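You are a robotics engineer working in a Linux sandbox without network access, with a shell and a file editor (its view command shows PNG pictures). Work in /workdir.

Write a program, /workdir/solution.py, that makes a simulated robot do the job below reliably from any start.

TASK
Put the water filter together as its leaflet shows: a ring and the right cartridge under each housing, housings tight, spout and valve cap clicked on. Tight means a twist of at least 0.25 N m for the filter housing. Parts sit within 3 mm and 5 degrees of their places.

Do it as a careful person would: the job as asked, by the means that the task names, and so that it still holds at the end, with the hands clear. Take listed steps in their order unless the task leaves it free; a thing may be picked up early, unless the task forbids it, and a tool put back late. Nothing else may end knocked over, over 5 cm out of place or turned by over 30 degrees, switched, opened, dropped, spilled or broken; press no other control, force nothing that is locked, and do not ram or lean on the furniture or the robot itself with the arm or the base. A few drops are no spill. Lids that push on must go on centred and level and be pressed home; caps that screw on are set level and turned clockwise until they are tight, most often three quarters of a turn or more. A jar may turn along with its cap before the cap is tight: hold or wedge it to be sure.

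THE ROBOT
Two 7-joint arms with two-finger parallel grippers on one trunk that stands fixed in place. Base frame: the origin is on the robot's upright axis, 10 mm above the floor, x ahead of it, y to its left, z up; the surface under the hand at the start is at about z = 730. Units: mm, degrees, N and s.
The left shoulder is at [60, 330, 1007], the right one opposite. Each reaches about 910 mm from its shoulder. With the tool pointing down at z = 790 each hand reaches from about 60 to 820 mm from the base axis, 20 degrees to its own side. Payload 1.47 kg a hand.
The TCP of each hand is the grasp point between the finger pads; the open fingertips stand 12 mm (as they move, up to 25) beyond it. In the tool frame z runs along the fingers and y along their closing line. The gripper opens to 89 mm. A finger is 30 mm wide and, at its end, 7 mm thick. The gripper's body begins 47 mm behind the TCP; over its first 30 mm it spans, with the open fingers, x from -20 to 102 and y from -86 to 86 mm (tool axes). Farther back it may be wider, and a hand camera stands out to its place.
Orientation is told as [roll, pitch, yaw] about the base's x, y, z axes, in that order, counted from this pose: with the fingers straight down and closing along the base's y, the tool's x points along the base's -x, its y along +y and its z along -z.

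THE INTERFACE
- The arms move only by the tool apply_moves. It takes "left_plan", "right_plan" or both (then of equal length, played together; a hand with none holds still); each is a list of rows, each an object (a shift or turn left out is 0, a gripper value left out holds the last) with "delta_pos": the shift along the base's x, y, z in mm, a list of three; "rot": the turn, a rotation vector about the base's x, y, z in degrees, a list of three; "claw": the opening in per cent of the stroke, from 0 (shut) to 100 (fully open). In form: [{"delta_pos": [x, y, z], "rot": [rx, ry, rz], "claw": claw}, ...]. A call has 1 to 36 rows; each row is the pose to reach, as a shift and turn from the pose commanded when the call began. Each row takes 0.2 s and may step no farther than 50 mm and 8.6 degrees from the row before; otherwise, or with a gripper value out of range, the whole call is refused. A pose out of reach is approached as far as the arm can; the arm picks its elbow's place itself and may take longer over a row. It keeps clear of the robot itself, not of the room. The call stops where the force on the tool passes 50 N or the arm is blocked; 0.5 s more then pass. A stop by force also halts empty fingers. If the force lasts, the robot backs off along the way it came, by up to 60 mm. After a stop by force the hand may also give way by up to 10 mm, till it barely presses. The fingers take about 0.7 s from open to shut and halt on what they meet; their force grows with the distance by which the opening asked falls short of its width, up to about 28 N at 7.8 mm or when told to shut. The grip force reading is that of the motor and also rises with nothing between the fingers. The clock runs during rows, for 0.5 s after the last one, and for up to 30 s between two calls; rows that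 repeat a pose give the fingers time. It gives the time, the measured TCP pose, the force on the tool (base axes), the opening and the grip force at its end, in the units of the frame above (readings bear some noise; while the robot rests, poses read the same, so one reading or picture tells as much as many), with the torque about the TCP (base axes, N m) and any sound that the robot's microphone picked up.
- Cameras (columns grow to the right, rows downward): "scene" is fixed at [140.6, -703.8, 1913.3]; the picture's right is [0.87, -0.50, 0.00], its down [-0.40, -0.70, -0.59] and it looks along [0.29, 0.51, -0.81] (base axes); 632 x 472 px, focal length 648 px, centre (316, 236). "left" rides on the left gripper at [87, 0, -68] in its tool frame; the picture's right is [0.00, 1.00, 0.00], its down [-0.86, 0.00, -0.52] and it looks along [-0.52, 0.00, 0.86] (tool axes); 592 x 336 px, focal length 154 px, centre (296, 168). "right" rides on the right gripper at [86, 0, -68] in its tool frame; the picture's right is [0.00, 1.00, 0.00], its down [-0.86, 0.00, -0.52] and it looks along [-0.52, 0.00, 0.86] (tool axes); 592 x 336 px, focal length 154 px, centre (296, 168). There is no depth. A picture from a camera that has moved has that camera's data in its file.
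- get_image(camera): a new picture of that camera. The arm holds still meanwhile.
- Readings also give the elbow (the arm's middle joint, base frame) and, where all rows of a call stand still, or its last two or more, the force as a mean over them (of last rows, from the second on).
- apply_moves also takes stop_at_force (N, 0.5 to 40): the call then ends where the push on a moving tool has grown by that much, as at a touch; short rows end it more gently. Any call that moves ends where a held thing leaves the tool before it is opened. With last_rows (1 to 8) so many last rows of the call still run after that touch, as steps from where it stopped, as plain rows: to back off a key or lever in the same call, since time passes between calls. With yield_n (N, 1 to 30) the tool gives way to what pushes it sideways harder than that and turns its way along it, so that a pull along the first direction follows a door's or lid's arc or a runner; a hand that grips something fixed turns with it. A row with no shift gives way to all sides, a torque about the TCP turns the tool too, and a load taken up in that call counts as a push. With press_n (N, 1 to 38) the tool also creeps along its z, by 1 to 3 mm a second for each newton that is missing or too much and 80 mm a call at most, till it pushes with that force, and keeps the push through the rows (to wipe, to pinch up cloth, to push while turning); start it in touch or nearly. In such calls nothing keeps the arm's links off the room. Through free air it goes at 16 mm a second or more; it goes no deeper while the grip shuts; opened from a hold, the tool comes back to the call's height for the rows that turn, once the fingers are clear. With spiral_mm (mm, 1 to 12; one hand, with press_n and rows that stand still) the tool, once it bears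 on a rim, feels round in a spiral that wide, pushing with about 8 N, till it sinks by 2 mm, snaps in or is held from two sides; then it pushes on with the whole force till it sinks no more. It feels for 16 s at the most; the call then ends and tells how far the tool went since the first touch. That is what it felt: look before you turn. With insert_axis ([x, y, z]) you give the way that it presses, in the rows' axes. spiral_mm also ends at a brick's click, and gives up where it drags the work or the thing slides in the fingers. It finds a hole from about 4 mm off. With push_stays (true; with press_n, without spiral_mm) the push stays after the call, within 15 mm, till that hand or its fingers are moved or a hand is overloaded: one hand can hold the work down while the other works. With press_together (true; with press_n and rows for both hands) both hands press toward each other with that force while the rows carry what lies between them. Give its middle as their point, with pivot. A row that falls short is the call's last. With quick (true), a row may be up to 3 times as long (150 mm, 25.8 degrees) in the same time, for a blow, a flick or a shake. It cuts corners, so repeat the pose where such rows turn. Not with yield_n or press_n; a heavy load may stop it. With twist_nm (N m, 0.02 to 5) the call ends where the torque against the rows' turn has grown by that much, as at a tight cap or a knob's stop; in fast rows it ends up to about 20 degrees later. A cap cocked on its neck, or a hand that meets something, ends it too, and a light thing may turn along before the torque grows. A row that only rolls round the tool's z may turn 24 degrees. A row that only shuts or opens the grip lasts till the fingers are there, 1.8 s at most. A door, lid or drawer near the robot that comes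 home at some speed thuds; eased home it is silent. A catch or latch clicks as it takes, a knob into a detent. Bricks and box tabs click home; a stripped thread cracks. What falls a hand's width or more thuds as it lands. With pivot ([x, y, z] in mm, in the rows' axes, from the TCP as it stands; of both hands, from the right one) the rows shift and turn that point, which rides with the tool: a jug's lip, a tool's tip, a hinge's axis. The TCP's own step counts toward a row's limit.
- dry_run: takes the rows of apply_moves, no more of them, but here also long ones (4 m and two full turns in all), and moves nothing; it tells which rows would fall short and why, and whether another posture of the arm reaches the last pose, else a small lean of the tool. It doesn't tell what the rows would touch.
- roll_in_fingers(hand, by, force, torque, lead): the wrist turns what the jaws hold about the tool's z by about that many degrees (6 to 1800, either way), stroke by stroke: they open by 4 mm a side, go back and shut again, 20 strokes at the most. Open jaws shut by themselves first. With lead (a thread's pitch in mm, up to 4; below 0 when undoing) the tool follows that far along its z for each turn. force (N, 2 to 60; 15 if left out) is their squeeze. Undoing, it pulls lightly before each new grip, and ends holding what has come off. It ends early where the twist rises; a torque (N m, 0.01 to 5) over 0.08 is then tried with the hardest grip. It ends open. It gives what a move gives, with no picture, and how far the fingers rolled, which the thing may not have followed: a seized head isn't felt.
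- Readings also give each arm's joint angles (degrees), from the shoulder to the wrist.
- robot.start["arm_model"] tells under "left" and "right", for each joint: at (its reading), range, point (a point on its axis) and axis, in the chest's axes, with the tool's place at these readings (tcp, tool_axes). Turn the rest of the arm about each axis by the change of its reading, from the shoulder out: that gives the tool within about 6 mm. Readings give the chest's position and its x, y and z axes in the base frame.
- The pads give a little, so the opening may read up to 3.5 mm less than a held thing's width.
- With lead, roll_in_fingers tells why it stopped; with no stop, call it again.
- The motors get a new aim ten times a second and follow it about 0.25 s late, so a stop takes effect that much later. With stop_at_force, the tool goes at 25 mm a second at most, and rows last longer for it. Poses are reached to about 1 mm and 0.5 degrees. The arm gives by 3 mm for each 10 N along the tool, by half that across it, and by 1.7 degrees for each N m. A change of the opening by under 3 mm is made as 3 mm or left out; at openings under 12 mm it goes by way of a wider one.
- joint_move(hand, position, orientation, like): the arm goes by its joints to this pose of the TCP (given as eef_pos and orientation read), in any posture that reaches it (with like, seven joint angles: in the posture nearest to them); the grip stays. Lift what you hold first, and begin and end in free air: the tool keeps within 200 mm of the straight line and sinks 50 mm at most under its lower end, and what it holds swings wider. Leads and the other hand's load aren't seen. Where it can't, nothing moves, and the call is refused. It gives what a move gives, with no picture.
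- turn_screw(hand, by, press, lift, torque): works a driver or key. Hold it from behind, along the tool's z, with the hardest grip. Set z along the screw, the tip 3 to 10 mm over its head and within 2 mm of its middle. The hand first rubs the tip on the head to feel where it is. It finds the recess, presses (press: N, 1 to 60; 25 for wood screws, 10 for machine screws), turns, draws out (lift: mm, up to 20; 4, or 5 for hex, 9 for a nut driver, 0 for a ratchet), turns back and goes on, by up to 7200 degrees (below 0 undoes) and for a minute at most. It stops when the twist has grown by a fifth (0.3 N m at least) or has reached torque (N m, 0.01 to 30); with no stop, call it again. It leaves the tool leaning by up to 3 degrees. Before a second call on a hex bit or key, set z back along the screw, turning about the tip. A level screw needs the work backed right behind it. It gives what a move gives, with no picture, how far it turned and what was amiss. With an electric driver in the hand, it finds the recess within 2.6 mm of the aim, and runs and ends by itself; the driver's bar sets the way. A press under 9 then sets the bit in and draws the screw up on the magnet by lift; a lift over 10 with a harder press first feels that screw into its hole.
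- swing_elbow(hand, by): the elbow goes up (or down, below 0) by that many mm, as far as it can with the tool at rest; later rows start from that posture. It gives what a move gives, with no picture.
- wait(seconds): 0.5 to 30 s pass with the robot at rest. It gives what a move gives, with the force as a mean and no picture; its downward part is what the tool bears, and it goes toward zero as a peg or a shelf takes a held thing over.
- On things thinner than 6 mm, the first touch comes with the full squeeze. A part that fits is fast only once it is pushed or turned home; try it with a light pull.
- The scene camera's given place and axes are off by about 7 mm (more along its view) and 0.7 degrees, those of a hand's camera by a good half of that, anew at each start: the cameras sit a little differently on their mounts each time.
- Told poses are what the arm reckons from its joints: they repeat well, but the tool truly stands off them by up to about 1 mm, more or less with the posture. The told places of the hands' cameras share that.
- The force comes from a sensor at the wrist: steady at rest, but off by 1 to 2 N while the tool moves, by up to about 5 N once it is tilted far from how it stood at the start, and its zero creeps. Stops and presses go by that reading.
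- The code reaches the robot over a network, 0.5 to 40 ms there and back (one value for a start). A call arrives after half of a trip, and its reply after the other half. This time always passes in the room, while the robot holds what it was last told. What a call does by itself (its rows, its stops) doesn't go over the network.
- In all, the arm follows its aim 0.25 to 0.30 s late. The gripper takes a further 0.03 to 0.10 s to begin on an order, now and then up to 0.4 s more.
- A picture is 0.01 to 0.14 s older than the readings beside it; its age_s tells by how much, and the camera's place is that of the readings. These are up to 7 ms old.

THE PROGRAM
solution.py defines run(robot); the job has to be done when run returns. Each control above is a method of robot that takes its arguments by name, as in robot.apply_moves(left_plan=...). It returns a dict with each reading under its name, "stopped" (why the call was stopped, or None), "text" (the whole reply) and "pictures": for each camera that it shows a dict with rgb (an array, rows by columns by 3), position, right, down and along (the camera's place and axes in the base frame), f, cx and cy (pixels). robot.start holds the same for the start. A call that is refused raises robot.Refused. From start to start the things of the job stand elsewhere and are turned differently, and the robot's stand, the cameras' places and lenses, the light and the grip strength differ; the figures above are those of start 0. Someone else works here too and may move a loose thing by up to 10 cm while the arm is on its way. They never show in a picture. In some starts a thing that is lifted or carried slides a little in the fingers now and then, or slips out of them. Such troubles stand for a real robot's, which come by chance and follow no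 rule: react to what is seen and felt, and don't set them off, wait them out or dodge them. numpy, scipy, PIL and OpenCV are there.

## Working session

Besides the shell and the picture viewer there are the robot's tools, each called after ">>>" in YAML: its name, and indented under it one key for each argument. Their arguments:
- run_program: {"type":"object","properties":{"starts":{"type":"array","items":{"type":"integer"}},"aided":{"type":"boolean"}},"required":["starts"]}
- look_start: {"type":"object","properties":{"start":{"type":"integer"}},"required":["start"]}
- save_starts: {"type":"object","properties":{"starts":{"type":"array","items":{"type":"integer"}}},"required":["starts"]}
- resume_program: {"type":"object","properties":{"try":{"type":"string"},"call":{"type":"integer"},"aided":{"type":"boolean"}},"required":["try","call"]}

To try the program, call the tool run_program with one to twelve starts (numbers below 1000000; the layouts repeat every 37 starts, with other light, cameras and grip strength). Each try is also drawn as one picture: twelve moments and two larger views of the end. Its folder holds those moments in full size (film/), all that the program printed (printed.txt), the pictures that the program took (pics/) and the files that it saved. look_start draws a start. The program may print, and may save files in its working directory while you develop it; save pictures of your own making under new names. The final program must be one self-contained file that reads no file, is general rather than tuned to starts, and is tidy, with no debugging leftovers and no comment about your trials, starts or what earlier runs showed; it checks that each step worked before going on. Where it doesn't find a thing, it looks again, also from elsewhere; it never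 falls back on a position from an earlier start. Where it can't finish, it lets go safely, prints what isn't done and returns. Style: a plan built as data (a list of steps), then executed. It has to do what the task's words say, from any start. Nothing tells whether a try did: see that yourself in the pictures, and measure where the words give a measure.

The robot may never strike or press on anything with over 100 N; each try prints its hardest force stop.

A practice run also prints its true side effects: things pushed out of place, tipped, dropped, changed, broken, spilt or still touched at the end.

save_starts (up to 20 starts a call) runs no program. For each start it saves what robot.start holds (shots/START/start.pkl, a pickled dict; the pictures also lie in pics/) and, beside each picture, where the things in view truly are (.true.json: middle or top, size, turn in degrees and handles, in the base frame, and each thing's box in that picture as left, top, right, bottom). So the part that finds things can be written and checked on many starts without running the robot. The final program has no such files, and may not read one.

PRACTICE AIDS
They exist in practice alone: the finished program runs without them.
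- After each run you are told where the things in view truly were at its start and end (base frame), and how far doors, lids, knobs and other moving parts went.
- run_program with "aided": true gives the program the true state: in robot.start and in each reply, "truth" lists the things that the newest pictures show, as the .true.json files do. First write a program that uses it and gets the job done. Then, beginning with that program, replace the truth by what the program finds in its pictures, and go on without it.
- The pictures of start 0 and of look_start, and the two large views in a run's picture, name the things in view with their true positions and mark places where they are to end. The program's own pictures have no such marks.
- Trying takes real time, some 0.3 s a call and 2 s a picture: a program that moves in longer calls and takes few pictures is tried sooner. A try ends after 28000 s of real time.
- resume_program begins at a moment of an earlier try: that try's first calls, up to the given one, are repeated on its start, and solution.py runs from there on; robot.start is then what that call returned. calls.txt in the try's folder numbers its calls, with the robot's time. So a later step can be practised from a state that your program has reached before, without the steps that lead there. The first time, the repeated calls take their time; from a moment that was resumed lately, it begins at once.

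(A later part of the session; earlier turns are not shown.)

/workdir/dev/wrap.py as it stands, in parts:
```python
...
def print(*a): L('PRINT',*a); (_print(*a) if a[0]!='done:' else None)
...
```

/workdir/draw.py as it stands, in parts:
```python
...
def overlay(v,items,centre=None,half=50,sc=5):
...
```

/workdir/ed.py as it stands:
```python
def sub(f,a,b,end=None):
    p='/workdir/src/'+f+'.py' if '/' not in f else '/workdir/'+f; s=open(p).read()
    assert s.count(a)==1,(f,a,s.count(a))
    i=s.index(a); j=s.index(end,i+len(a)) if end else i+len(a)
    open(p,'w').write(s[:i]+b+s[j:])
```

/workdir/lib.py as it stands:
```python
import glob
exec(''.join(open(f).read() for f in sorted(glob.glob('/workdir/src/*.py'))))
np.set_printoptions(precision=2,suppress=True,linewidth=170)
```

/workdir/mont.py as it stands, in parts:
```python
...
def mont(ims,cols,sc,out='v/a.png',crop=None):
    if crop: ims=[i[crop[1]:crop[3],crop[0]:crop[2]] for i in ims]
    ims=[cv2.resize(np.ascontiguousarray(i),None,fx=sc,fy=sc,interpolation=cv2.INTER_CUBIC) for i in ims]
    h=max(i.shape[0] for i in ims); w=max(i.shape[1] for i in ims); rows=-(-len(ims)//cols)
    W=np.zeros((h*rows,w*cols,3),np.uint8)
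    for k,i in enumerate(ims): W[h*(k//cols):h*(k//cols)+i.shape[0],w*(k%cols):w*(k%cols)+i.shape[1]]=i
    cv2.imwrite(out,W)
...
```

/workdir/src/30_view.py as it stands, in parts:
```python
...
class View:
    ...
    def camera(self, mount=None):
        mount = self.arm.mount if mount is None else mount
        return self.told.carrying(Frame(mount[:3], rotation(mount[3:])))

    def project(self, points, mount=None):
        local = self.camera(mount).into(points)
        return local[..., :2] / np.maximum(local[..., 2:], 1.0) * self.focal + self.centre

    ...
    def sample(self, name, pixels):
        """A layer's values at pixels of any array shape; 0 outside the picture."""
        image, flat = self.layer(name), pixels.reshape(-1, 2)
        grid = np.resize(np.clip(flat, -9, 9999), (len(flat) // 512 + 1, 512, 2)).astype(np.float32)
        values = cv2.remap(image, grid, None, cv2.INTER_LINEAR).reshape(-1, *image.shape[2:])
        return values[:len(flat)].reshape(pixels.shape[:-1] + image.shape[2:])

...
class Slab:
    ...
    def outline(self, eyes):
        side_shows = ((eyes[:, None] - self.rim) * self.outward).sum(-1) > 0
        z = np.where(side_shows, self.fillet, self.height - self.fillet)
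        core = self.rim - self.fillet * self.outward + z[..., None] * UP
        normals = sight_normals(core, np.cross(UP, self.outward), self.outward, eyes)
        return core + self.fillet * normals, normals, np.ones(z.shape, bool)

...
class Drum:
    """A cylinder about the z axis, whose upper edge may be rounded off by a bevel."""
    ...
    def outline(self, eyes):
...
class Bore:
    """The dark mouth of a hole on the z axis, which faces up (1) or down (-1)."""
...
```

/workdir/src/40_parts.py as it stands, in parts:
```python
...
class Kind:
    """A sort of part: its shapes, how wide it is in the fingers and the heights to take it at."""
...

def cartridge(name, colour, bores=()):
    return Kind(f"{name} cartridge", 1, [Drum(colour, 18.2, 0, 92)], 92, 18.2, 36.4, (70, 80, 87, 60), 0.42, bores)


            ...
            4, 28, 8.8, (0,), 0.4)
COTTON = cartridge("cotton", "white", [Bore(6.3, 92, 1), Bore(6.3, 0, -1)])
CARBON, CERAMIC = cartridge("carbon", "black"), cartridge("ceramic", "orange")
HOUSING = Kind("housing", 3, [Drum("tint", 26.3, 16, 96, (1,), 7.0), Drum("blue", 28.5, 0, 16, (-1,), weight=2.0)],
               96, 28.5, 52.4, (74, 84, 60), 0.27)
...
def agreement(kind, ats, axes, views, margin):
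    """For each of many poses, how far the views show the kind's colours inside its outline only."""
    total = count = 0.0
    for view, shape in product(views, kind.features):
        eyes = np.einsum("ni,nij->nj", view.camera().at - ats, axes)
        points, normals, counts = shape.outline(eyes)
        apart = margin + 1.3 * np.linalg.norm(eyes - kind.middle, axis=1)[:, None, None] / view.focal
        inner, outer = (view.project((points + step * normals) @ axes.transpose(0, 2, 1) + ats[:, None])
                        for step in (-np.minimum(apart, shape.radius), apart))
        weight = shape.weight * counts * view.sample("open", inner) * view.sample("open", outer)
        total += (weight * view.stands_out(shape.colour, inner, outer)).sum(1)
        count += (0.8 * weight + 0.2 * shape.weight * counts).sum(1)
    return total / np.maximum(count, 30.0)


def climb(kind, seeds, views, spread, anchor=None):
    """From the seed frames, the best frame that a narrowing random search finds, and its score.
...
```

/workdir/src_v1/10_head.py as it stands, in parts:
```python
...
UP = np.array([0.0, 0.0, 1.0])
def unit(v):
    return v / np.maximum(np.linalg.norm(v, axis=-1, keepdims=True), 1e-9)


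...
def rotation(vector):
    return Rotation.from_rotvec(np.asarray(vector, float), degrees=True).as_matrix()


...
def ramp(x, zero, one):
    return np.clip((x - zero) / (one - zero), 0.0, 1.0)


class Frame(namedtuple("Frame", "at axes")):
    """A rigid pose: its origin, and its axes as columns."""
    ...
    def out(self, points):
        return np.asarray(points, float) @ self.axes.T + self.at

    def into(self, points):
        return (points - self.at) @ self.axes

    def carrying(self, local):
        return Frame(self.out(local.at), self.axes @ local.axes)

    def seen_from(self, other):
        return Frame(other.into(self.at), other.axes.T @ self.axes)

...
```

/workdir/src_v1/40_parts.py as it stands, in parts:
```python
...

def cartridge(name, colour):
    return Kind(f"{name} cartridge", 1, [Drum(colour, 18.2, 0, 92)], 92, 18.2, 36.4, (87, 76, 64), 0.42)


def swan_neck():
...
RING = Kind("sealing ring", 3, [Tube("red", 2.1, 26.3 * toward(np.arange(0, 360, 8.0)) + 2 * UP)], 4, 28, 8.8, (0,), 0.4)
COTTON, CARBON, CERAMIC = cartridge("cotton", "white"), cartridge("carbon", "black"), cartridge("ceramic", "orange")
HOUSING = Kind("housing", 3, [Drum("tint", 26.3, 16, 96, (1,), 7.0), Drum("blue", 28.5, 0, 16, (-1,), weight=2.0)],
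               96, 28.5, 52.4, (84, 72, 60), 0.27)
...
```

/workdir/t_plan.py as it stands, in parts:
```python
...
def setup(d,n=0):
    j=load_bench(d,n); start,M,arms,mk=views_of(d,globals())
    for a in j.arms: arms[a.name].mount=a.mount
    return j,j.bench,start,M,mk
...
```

View /workdir/v/a.png

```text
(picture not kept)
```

```bash
cd /workdir && grep -c "def cover\|class Bore\|def jog" src/*.py; cat > t_hand.py <<'E'
from t_plan import *; from draw import *; from mont import mont
def edge_score(kind,ats,axes,view,margin):
    total=count=0.
    for shape in kind.features:
        eyes=np.einsum("ni,nij->nj",view.camera().at-ats,axes); points,normals,counts=shape.outline(eyes)
        apart=margin+1.3*np.linalg.norm(eyes[:,None]-points,axis=-1,keepdims=True)/view.focal
        px=[view.project((points+k*apart*normals)@axes.transpose(0,2,1)+ats[:,None]) for k in (-2.5,-1,1,2.5)]
        L=np.array([np.log(view.sample('rgb',p)+12) for p in px]); a,e,c=ramp(np.linalg.norm(np.diff(L,axis=0),axis=-1),.05,.35)
        w=counts*view.sample('open',px[1])*view.sample('open',px[2])
        col=view.sample(shape.colour,px[1])-0.7*view.sample(shape.colour,px[2])
        total+=(w*(0.6*(e-0.5*np.maximum(a,c))+0.4*col)).sum(1); count+=(0.5*w+0.5*counts).sum(1)
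    return total/np.maximum(count,30)
import lib
def hyp(kind,view,held):
    believed=view.tool.carrying(held); closing=view.tool.axes[:,1]; across=unit(np.cross(closing,believed.axis))
    grip=Frame(view.tool.at,np.column_stack([across,closing,np.cross(across,closing)]))
    local=believed.seen_from(grip)
    seeds=[grip.carrying(Frame(-slide*UP,rotation([0,t,0]))).carrying(local) for slide in np.arange(0,0.55*kind.height,4) for t in range(-60,61,6)]
    old=lib.agreement; lib.agreement=lambda k,a,x,v,m:edge_score(k,a,x,v[0],m*.6)
    f,s=climb(kind,seeds,[view],[3,0.3,3,0,4,0],grip)
    f0,s0=climb(kind,[believed],[view],[.25,.25,.25,0,.2,0],grip)
    lib.agreement=old
    return believed,f,s,f0,s0,grip
for d in sys.argv[1:]:
    j,b,start,M,mk=setup(d.split('/')[-1]); o=[]
    for m in M:
        if 'held' in m and 'ring' not in m['held'][0] and 'spout' not in m['held'][0]:
            v=mk(m); k=KIND[m['held'][0]]; B,f,s,f0,s0,g=hyp(k,v,Frame(*m['held'][1]))
            t=min((t for t in m['truth'] if t['name']==m['held'][0]),key=lambda t:np.linalg.norm(t['centre']-B.out(k.middle)))
            e=[np.linalg.norm(t['centre']-x.out(k.middle)) for x in (B,f)]
            o.append('%s %.2f%+.2f %.0f>%.0f%s'%(k.name[:3],s0,s-s0,*e,'*' if e[0]>4 else ''))
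    print(d[-7:],' | '.join(o))
E
python t_hand.py runs/011_* runs/010_*
```

```text
src/10_head.py:0
src/20_arm.py:1
src/30_view.py:2
src/40_parts.py:0
src/50_bench.py:0
src/60_plan.py:0
src/70_job.py:0
_start0 cot 0.50-0.00 1>2 | car 0.53+0.07 1>28 | cer 0.53+0.08 1>47 | hou 0.17+0.12 25>22* | hou 0.40+0.20 3>14 | hou 0.56+0.01 0>1 | hou 0.09+0.30 27>4* | hou 0.35+0.11 0>23 | hou 0.60+0.00 1>1 | hou 0.53+0.02 2>1 | hou 0.51+0.03 1>5 | val 0.51+0.03 1>5
start10 cot 0.50+0.15 1>23 | car 0.51+0.08 2>45 | cer 0.56+0.08 1>52 | hou 0.43+0.06 1>8 | hou 0.47+0.08 2>2 | hou 0.34+0.13 1>6 | val 0.43+0.06 1>8 | val 0.48+0.00 1>4
start17 cot 0.58+0.01 1>2 | car 0.51+0.08 1>44 | cer 0.52+0.13 1>39 | hou 0.49+0.01 2>3 | hou 0.49+0.01 1>3 | hou 0.49+0.01 1>1 | hou 0.42+0.08 2>5 | hou 0.07+0.18 3>15 | hou 0.38+0.04 2>6 | hou 0.43+0.07 1>57 | val 0.53+0.01 1>9
start27 cot 0.47+0.00 2>2 | car 0.56+0.08 1>62 | cer 0.49+0.17 2>34 | hou 0.46+0.01 1>5 | hou 0.48+0.09 1>3 | hou 0.23+0.16 14>45* | hou 0.28+0.09 6>32* | hou 0.45+0.03 2>12 | hou 0.42+0.03 4>3 | hou 0.47+0.03 2>8 | hou 0.45+0.04 1>44 | val 0.53+0.04 1>7
start29 
start32 cot 0.60+0.02 1>1 | car 0.56+0.02 2>30 | cer 0.39+0.33 26>5* | cer 0.63+0.01 1>33 | hou 0.47+0.01 1>1 | hou 0.49+0.07 1>7 | hou 0.58+0.02 2>15 | hou 0.47+0.05 2>5 | val 0.63-0.01 1>3
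start35 cot 0.49+0.05 1>31 | car 0.62+0.05 1>7 | cer 0.60+0.03 1>30 | hou 0.49+0.03 1>2 | hou 0.47+0.00 1>41 | hou 0.51+0.02 1>3 | hou 0.54+0.01 1>5 | val 0.55-0.00 1>3 | val 0.58+0.02 1>5 | val 0.55+0.03 2>4 | val 0.51+0.02 1>4
_start8 cot 0.49+0.09 1>22 | car 0.56+0.07 1>52 | cer 0.59+0.05 1>47 | hou 0.44+0.05 1>16 | hou 0.41+0.03 1>33 | hou 0.50+0.02 0>5 | val 0.57+0.04 1>3
start21 cot 0.56+0.00 1>1 | car 0.54+0.05 2>37 | cer 0.60+0.06 1>46 | hou 0.45-0.00 2>4 | hou 0.49+0.02 2>4 | hou 0.50+0.01 1>6 | val 0.50+0.05 2>13
_start4 cot 0.48+0.04 0>1 | cot 0.45+0.03 5>3* | car 0.51+0.07 1>48 | cer 0.51+0.12 1>48 | hou 0.54+0.03 1>3 | hou 0.49-0.00 1>4 | hou 0.56+0.08 1>16 | hou 0.47+0.02 2>2 | val 0.55+0.05 1>6
```

```bash
cd /workdir && cat > t_x.py <<'E'
import sys; sys.argv=sys.argv[:1]
from t_hand import *
ims=[]
for d in (10,27):
    j,b,start,M,mk=setup(f'011_start{d}')
    for m in [m for m in M if 'held' in m and 'ring' not in m['held'][0]][:5]:
            v=mk(m); k=KIND[m['held'][0]]; B,f,s,f0,s0,g=hyp(k,v,Frame(*m['held'][1]))
            print(k.name,g.into(f.at)-g.into(B.at),f.tilt)
            v.rgb=v.rgb*(0.5+0.5*v.layers['open'][...,None])+[0,60,0]*(1-v.layers['open'][...,None])
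            ims.append(overlay(v,[(k.shapes,f)],None,sc=2)[120:672,440:750])
mont(ims,5,1)
E
python t_x.py
```

```text
cotton cartridge [40.1   0.72 -2.23] 23.156633552639388
carbon cartridge [ 10.43   0.09 -44.81] 4.350380019756
ceramic cartridge [ 17.21   0.29 -50.26] 9.212222685882791
housing [ 1.41  0.57 -5.5 ] 4.390242217016218
housing [ 1.09 -0.17  1.06] 1.8136464300440978
cotton cartridge [ 0.7   0.12 -0.15] 0.7535727033583901
carbon cartridge [  4.88  -0.12 -60.79] 1.562886657995976
ceramic cartridge [ 14.81  -0.32 -30.89] 8.467600217066044
housing [ 0.06 -0.61 -3.41] 1.0819492354706741
housing [-1.06  0.72 -2.89] 1.2356973856024072
```

View /workdir/v/a.png

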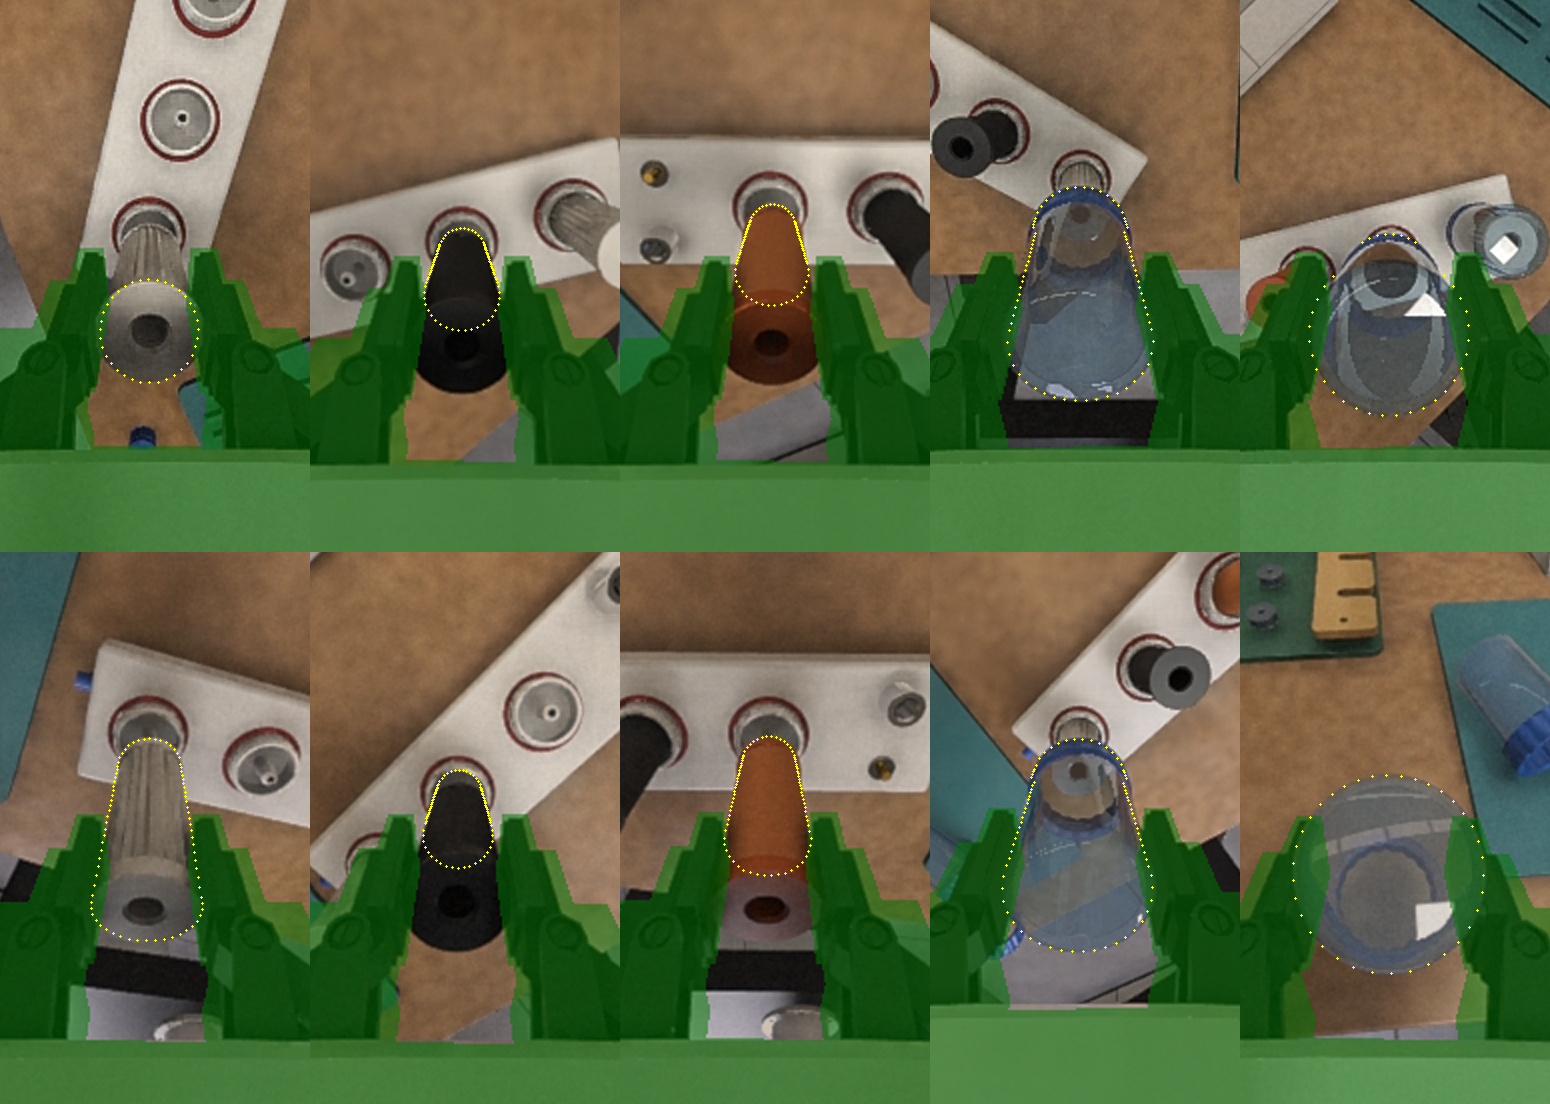

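```bash
cd /workdir && python - <<'E'
from ed import sub
sub('40_parts','''def cartridge(name, colour, bores=()):
    return Kind(f"{name} cartridge", 1, [Drum(colour, 18.2, 0, 92)], 92, 18.2, 36.4, (70, 80, 87, 60), 0.42, bores)
''','''def cartridge(name, colour):
    return Kind(f"{name} cartridge", 1, [Drum(colour, 18.2, 0, 92)], 92, 18.2, 36.4, (70, 80, 87, 60), 0.42,
                [Bore(6.3, 92, 1), Bore(6.3, 0, -1)])
''')
sub('40_parts','COTTON = cartridge(','COTTON, CARBON, CERAMIC = cartridge("cotton", "white"), cartridge("carbon", "black"), cartridge("ceramic", "orange")\n','HOUSING = Kind')
sub('t_hand.py',"        total+=(w*(0.6","""        d=np.linalg.norm(px[1]-np.roll(px[1],1,1),axis=-1); d=np.minimum(d,np.roll(d,-1,1))
        total+=(w*d*(0.6*(e-0.5*np.maximum(a,c))+0.4*col-0.15)).sum(1)*shape.weight
    return total/200
""","import lib")
E
python t_hand.py runs/011_* runs/010_*
```

```text
_start0 cot 0.50-0.00 1>2 | car 0.58+0.03 1>4 | cer 0.56+0.03 1>5 | hou 0.17+0.12 25>22* | hou 0.40+0.20 3>14 | hou 0.56+0.01 0>1 | hou 0.09+0.30 27>4* | hou 0.35+0.11 0>23 | hou 0.60+0.00 1>1 | hou 0.53+0.02 2>1 | hou 0.51+0.03 1>5 | val 0.51+0.03 1>5
start10 cot 0.50+0.15 1>23 | car 0.55+0.05 2>9 | cer 0.58+0.05 1>6 | hou 0.43+0.06 1>8 | hou 0.47+0.08 2>2 | hou 0.34+0.13 1>6 | val 0.43+0.06 1>8 | val 0.48+0.00 1>4
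start17 cot 0.58+0.01 1>2 | car 0.54+0.01 1>4 | cer 0.53+0.01 1>4 | hou 0.49+0.01 2>3 | hou 0.49+0.01 1>3 | hou 0.49+0.01 1>1 | hou 0.42+0.08 2>5 | hou 0.07+0.18 3>15 | hou 0.38+0.04 2>6 | hou 0.43+0.07 1>57 | val 0.53+0.01 1>9
start27 cot 0.47+0.00 2>2 | car 0.58+0.02 1>5 | cer 0.53+0.01 2>5 | hou 0.46+0.01 1>5 | hou 0.48+0.09 1>3 | hou 0.23+0.16 14>45* | hou 0.28+0.09 6>32* | hou 0.45+0.03 2>12 | hou 0.42+0.03 4>3 | hou 0.47+0.03 2>8 | hou 0.45+0.04 1>44 | val 0.53+0.04 1>7
start29 
start32 cot 0.60+0.02 1>1 | car 0.58+0.01 2>3 | cer 0.30+0.37 26>4* | cer 0.63+0.00 1>3 | hou 0.47+0.01 1>1 | hou 0.49+0.07 1>7 | hou 0.58+0.02 2>15 | hou 0.47+0.05 2>5 | val 0.63-0.01 1>3
start35 cot 0.49+0.05 1>31 | car 0.64+0.00 1>3 | cer 0.62+0.01 1>6 | hou 0.49+0.03 1>2 | hou 0.47+0.00 1>41 | hou 0.51+0.02 1>3 | hou 0.54+0.01 1>5 | val 0.55-0.00 1>3 | val 0.58+0.02 1>5 | val 0.55+0.03 2>4 | val 0.51+0.02 1>4
_start8 cot 0.49+0.09 1>22 | car 0.58+0.02 1>7 | cer 0.59+0.03 1>5 | hou 0.44+0.05 1>16 | hou 0.41+0.03 1>33 | hou 0.50+0.02 0>5 | val 0.57+0.04 1>3
start21 cot 0.56+0.00 1>1 | car 0.59-0.00 2>5 | cer 0.61+0.02 1>6 | hou 0.45-0.00 2>4 | hou 0.49+0.02 2>4 | hou 0.50+0.01 1>6 | val 0.50+0.05 2>13
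_start4 cot 0.48+0.04 0>1 | cot 0.45+0.03 5>3* | car 0.56+0.01 1>6 | cer 0.55+0.02 1>4 | hou 0.54+0.03 1>3 | hou 0.49-0.00 1>4 | hou 0.56+0.08 1>16 | hou 0.47+0.02 2>2 | val 0.55+0.05 1>6Traceback (most recent call last):
  File "<stdin>", line 9, in <module>
  File "/workdir/ed.py", line 2, in sub
    p='/workdir/src/'+f+'.py' if '/' not in f else '/workdir/'+f; s=open(p).read()
                                                                    ~~~~^^^
FileNotFoundError: [Errno 2] No such file or directory: '/workdir/src/t_hand.py.py'
```

```bash
cd /workdir && python - <<'E'
from ed import sub
sub('./t_hand.py',"        total+=(w*(0.6","""        d=np.linalg.norm(px[1]-np.roll(px[1],1,1),axis=-1); d=np.minimum(d,np.roll(d,-1,1))
        total+=(w*d*(0.6*(e-0.5*np.maximum(a,c))+0.4*col-0.15)).sum(1)*shape.weight
    return total/200
""","import lib")
E
python t_hand.py runs/011_* runs/010_*
```

```text
_start0 cot 0.36+0.01 1>2 | car 0.47+0.02 1>4 | cer 0.47+0.02 1>4 | hou 0.23+0.45 25>43* | hou 0.29+0.21 3>13 | hou 0.73+0.02 0>3 | hou -0.16+0.79 27>10* | hou 0.42+0.07 0>6 | hou 1.54+0.04 1>0 | hou 1.05+0.11 2>1 | hou 0.65+0.07 1>5 | val 0.16+0.02 1>2
start10 cot 0.37+0.05 1>12 | car 0.40+0.02 2>2 | cer 0.47+0.03 1>6 | hou 0.56+0.01 1>4 | hou 0.48+0.01 2>4 | hou 0.46+0.09 1>9 | val 0.12+0.02 1>9 | val 0.15+0.01 1>7
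start17 cot 0.46+0.01 1>2 | car 0.41+0.02 1>5 | cer 0.43+0.03 1>9 | hou 0.66+0.04 2>3 | hou 0.66+0.02 1>3 | hou 1.58+0.07 1>1 | hou 0.72+0.08 2>5 | hou 0.03+0.13 3>15 | hou 0.71+0.06 2>6 | hou 0.53+0.00 1>2 | val 0.16+0.00 1>1
start27 cot 0.34+0.00 2>5 | car 0.48+0.00 1>4 | cer 0.38+0.03 2>17 | hou 0.57+0.01 1>4 | hou 0.47+0.09 1>2 | hou 0.12+0.36 14>8* | hou 0.07+0.18 6>5* | hou 0.62-0.01 2>9 | hou 0.33+0.05 4>4 | hou 0.43+0.03 2>8 | hou 0.55+0.05 1>5 | val 0.17+0.02 1>3
start29 
start32 cot 0.53+0.02 1>1 | car 0.50+0.01 2>3 | cer 0.18+0.39 26>4* | cer 0.56+0.00 1>2 | hou 0.73+0.04 1>6 | hou 0.74+0.01 1>2 | hou 0.52+0.00 2>14 | hou 0.70+0.05 2>4 | val 0.19+0.00 1>9
start35 cot 0.34+0.01 1>1 | car 0.53+0.01 1>3 | cer 0.51+0.00 1>3 | hou 0.57-0.00 1>1 | hou 0.58+0.00 1>3 | hou 1.17-0.00 1>3 | hou 0.76+0.03 1>4 | val 0.19+0.00 1>3 | val 0.20+0.00 1>6 | val 0.19+0.01 2>3 | val 0.17+0.01 1>2
_start8 cot 0.36+0.01 1>10 | car 0.46+0.01 1>5 | cer 0.51+0.01 1>5 | hou 0.58+0.01 1>4 | hou 0.48+0.01 1>6 | hou 0.70+0.04 0>2 | val 0.19+0.01 1>4
start21 cot 0.43+0.00 1>2 | car 0.45+0.00 2>4 | cer 0.50+0.03 1>11 | hou 0.59+0.00 2>4 | hou 0.64+0.04 2>6 | hou 0.64+0.01 1>5 | val 0.14+0.02 2>11
_start4 cot 0.38+0.04 0>1 | cot 0.33+0.01 5>3* | car 0.45+0.01 1>1 | cer 0.45+0.01 1>3 | hou 0.79+0.05 1>3 | hou 0.67+0.02 1>4 | hou 0.45+0.06 1>15 | hou 0.65+0.01 2>3 | val 0.18+0.02 1>3
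```

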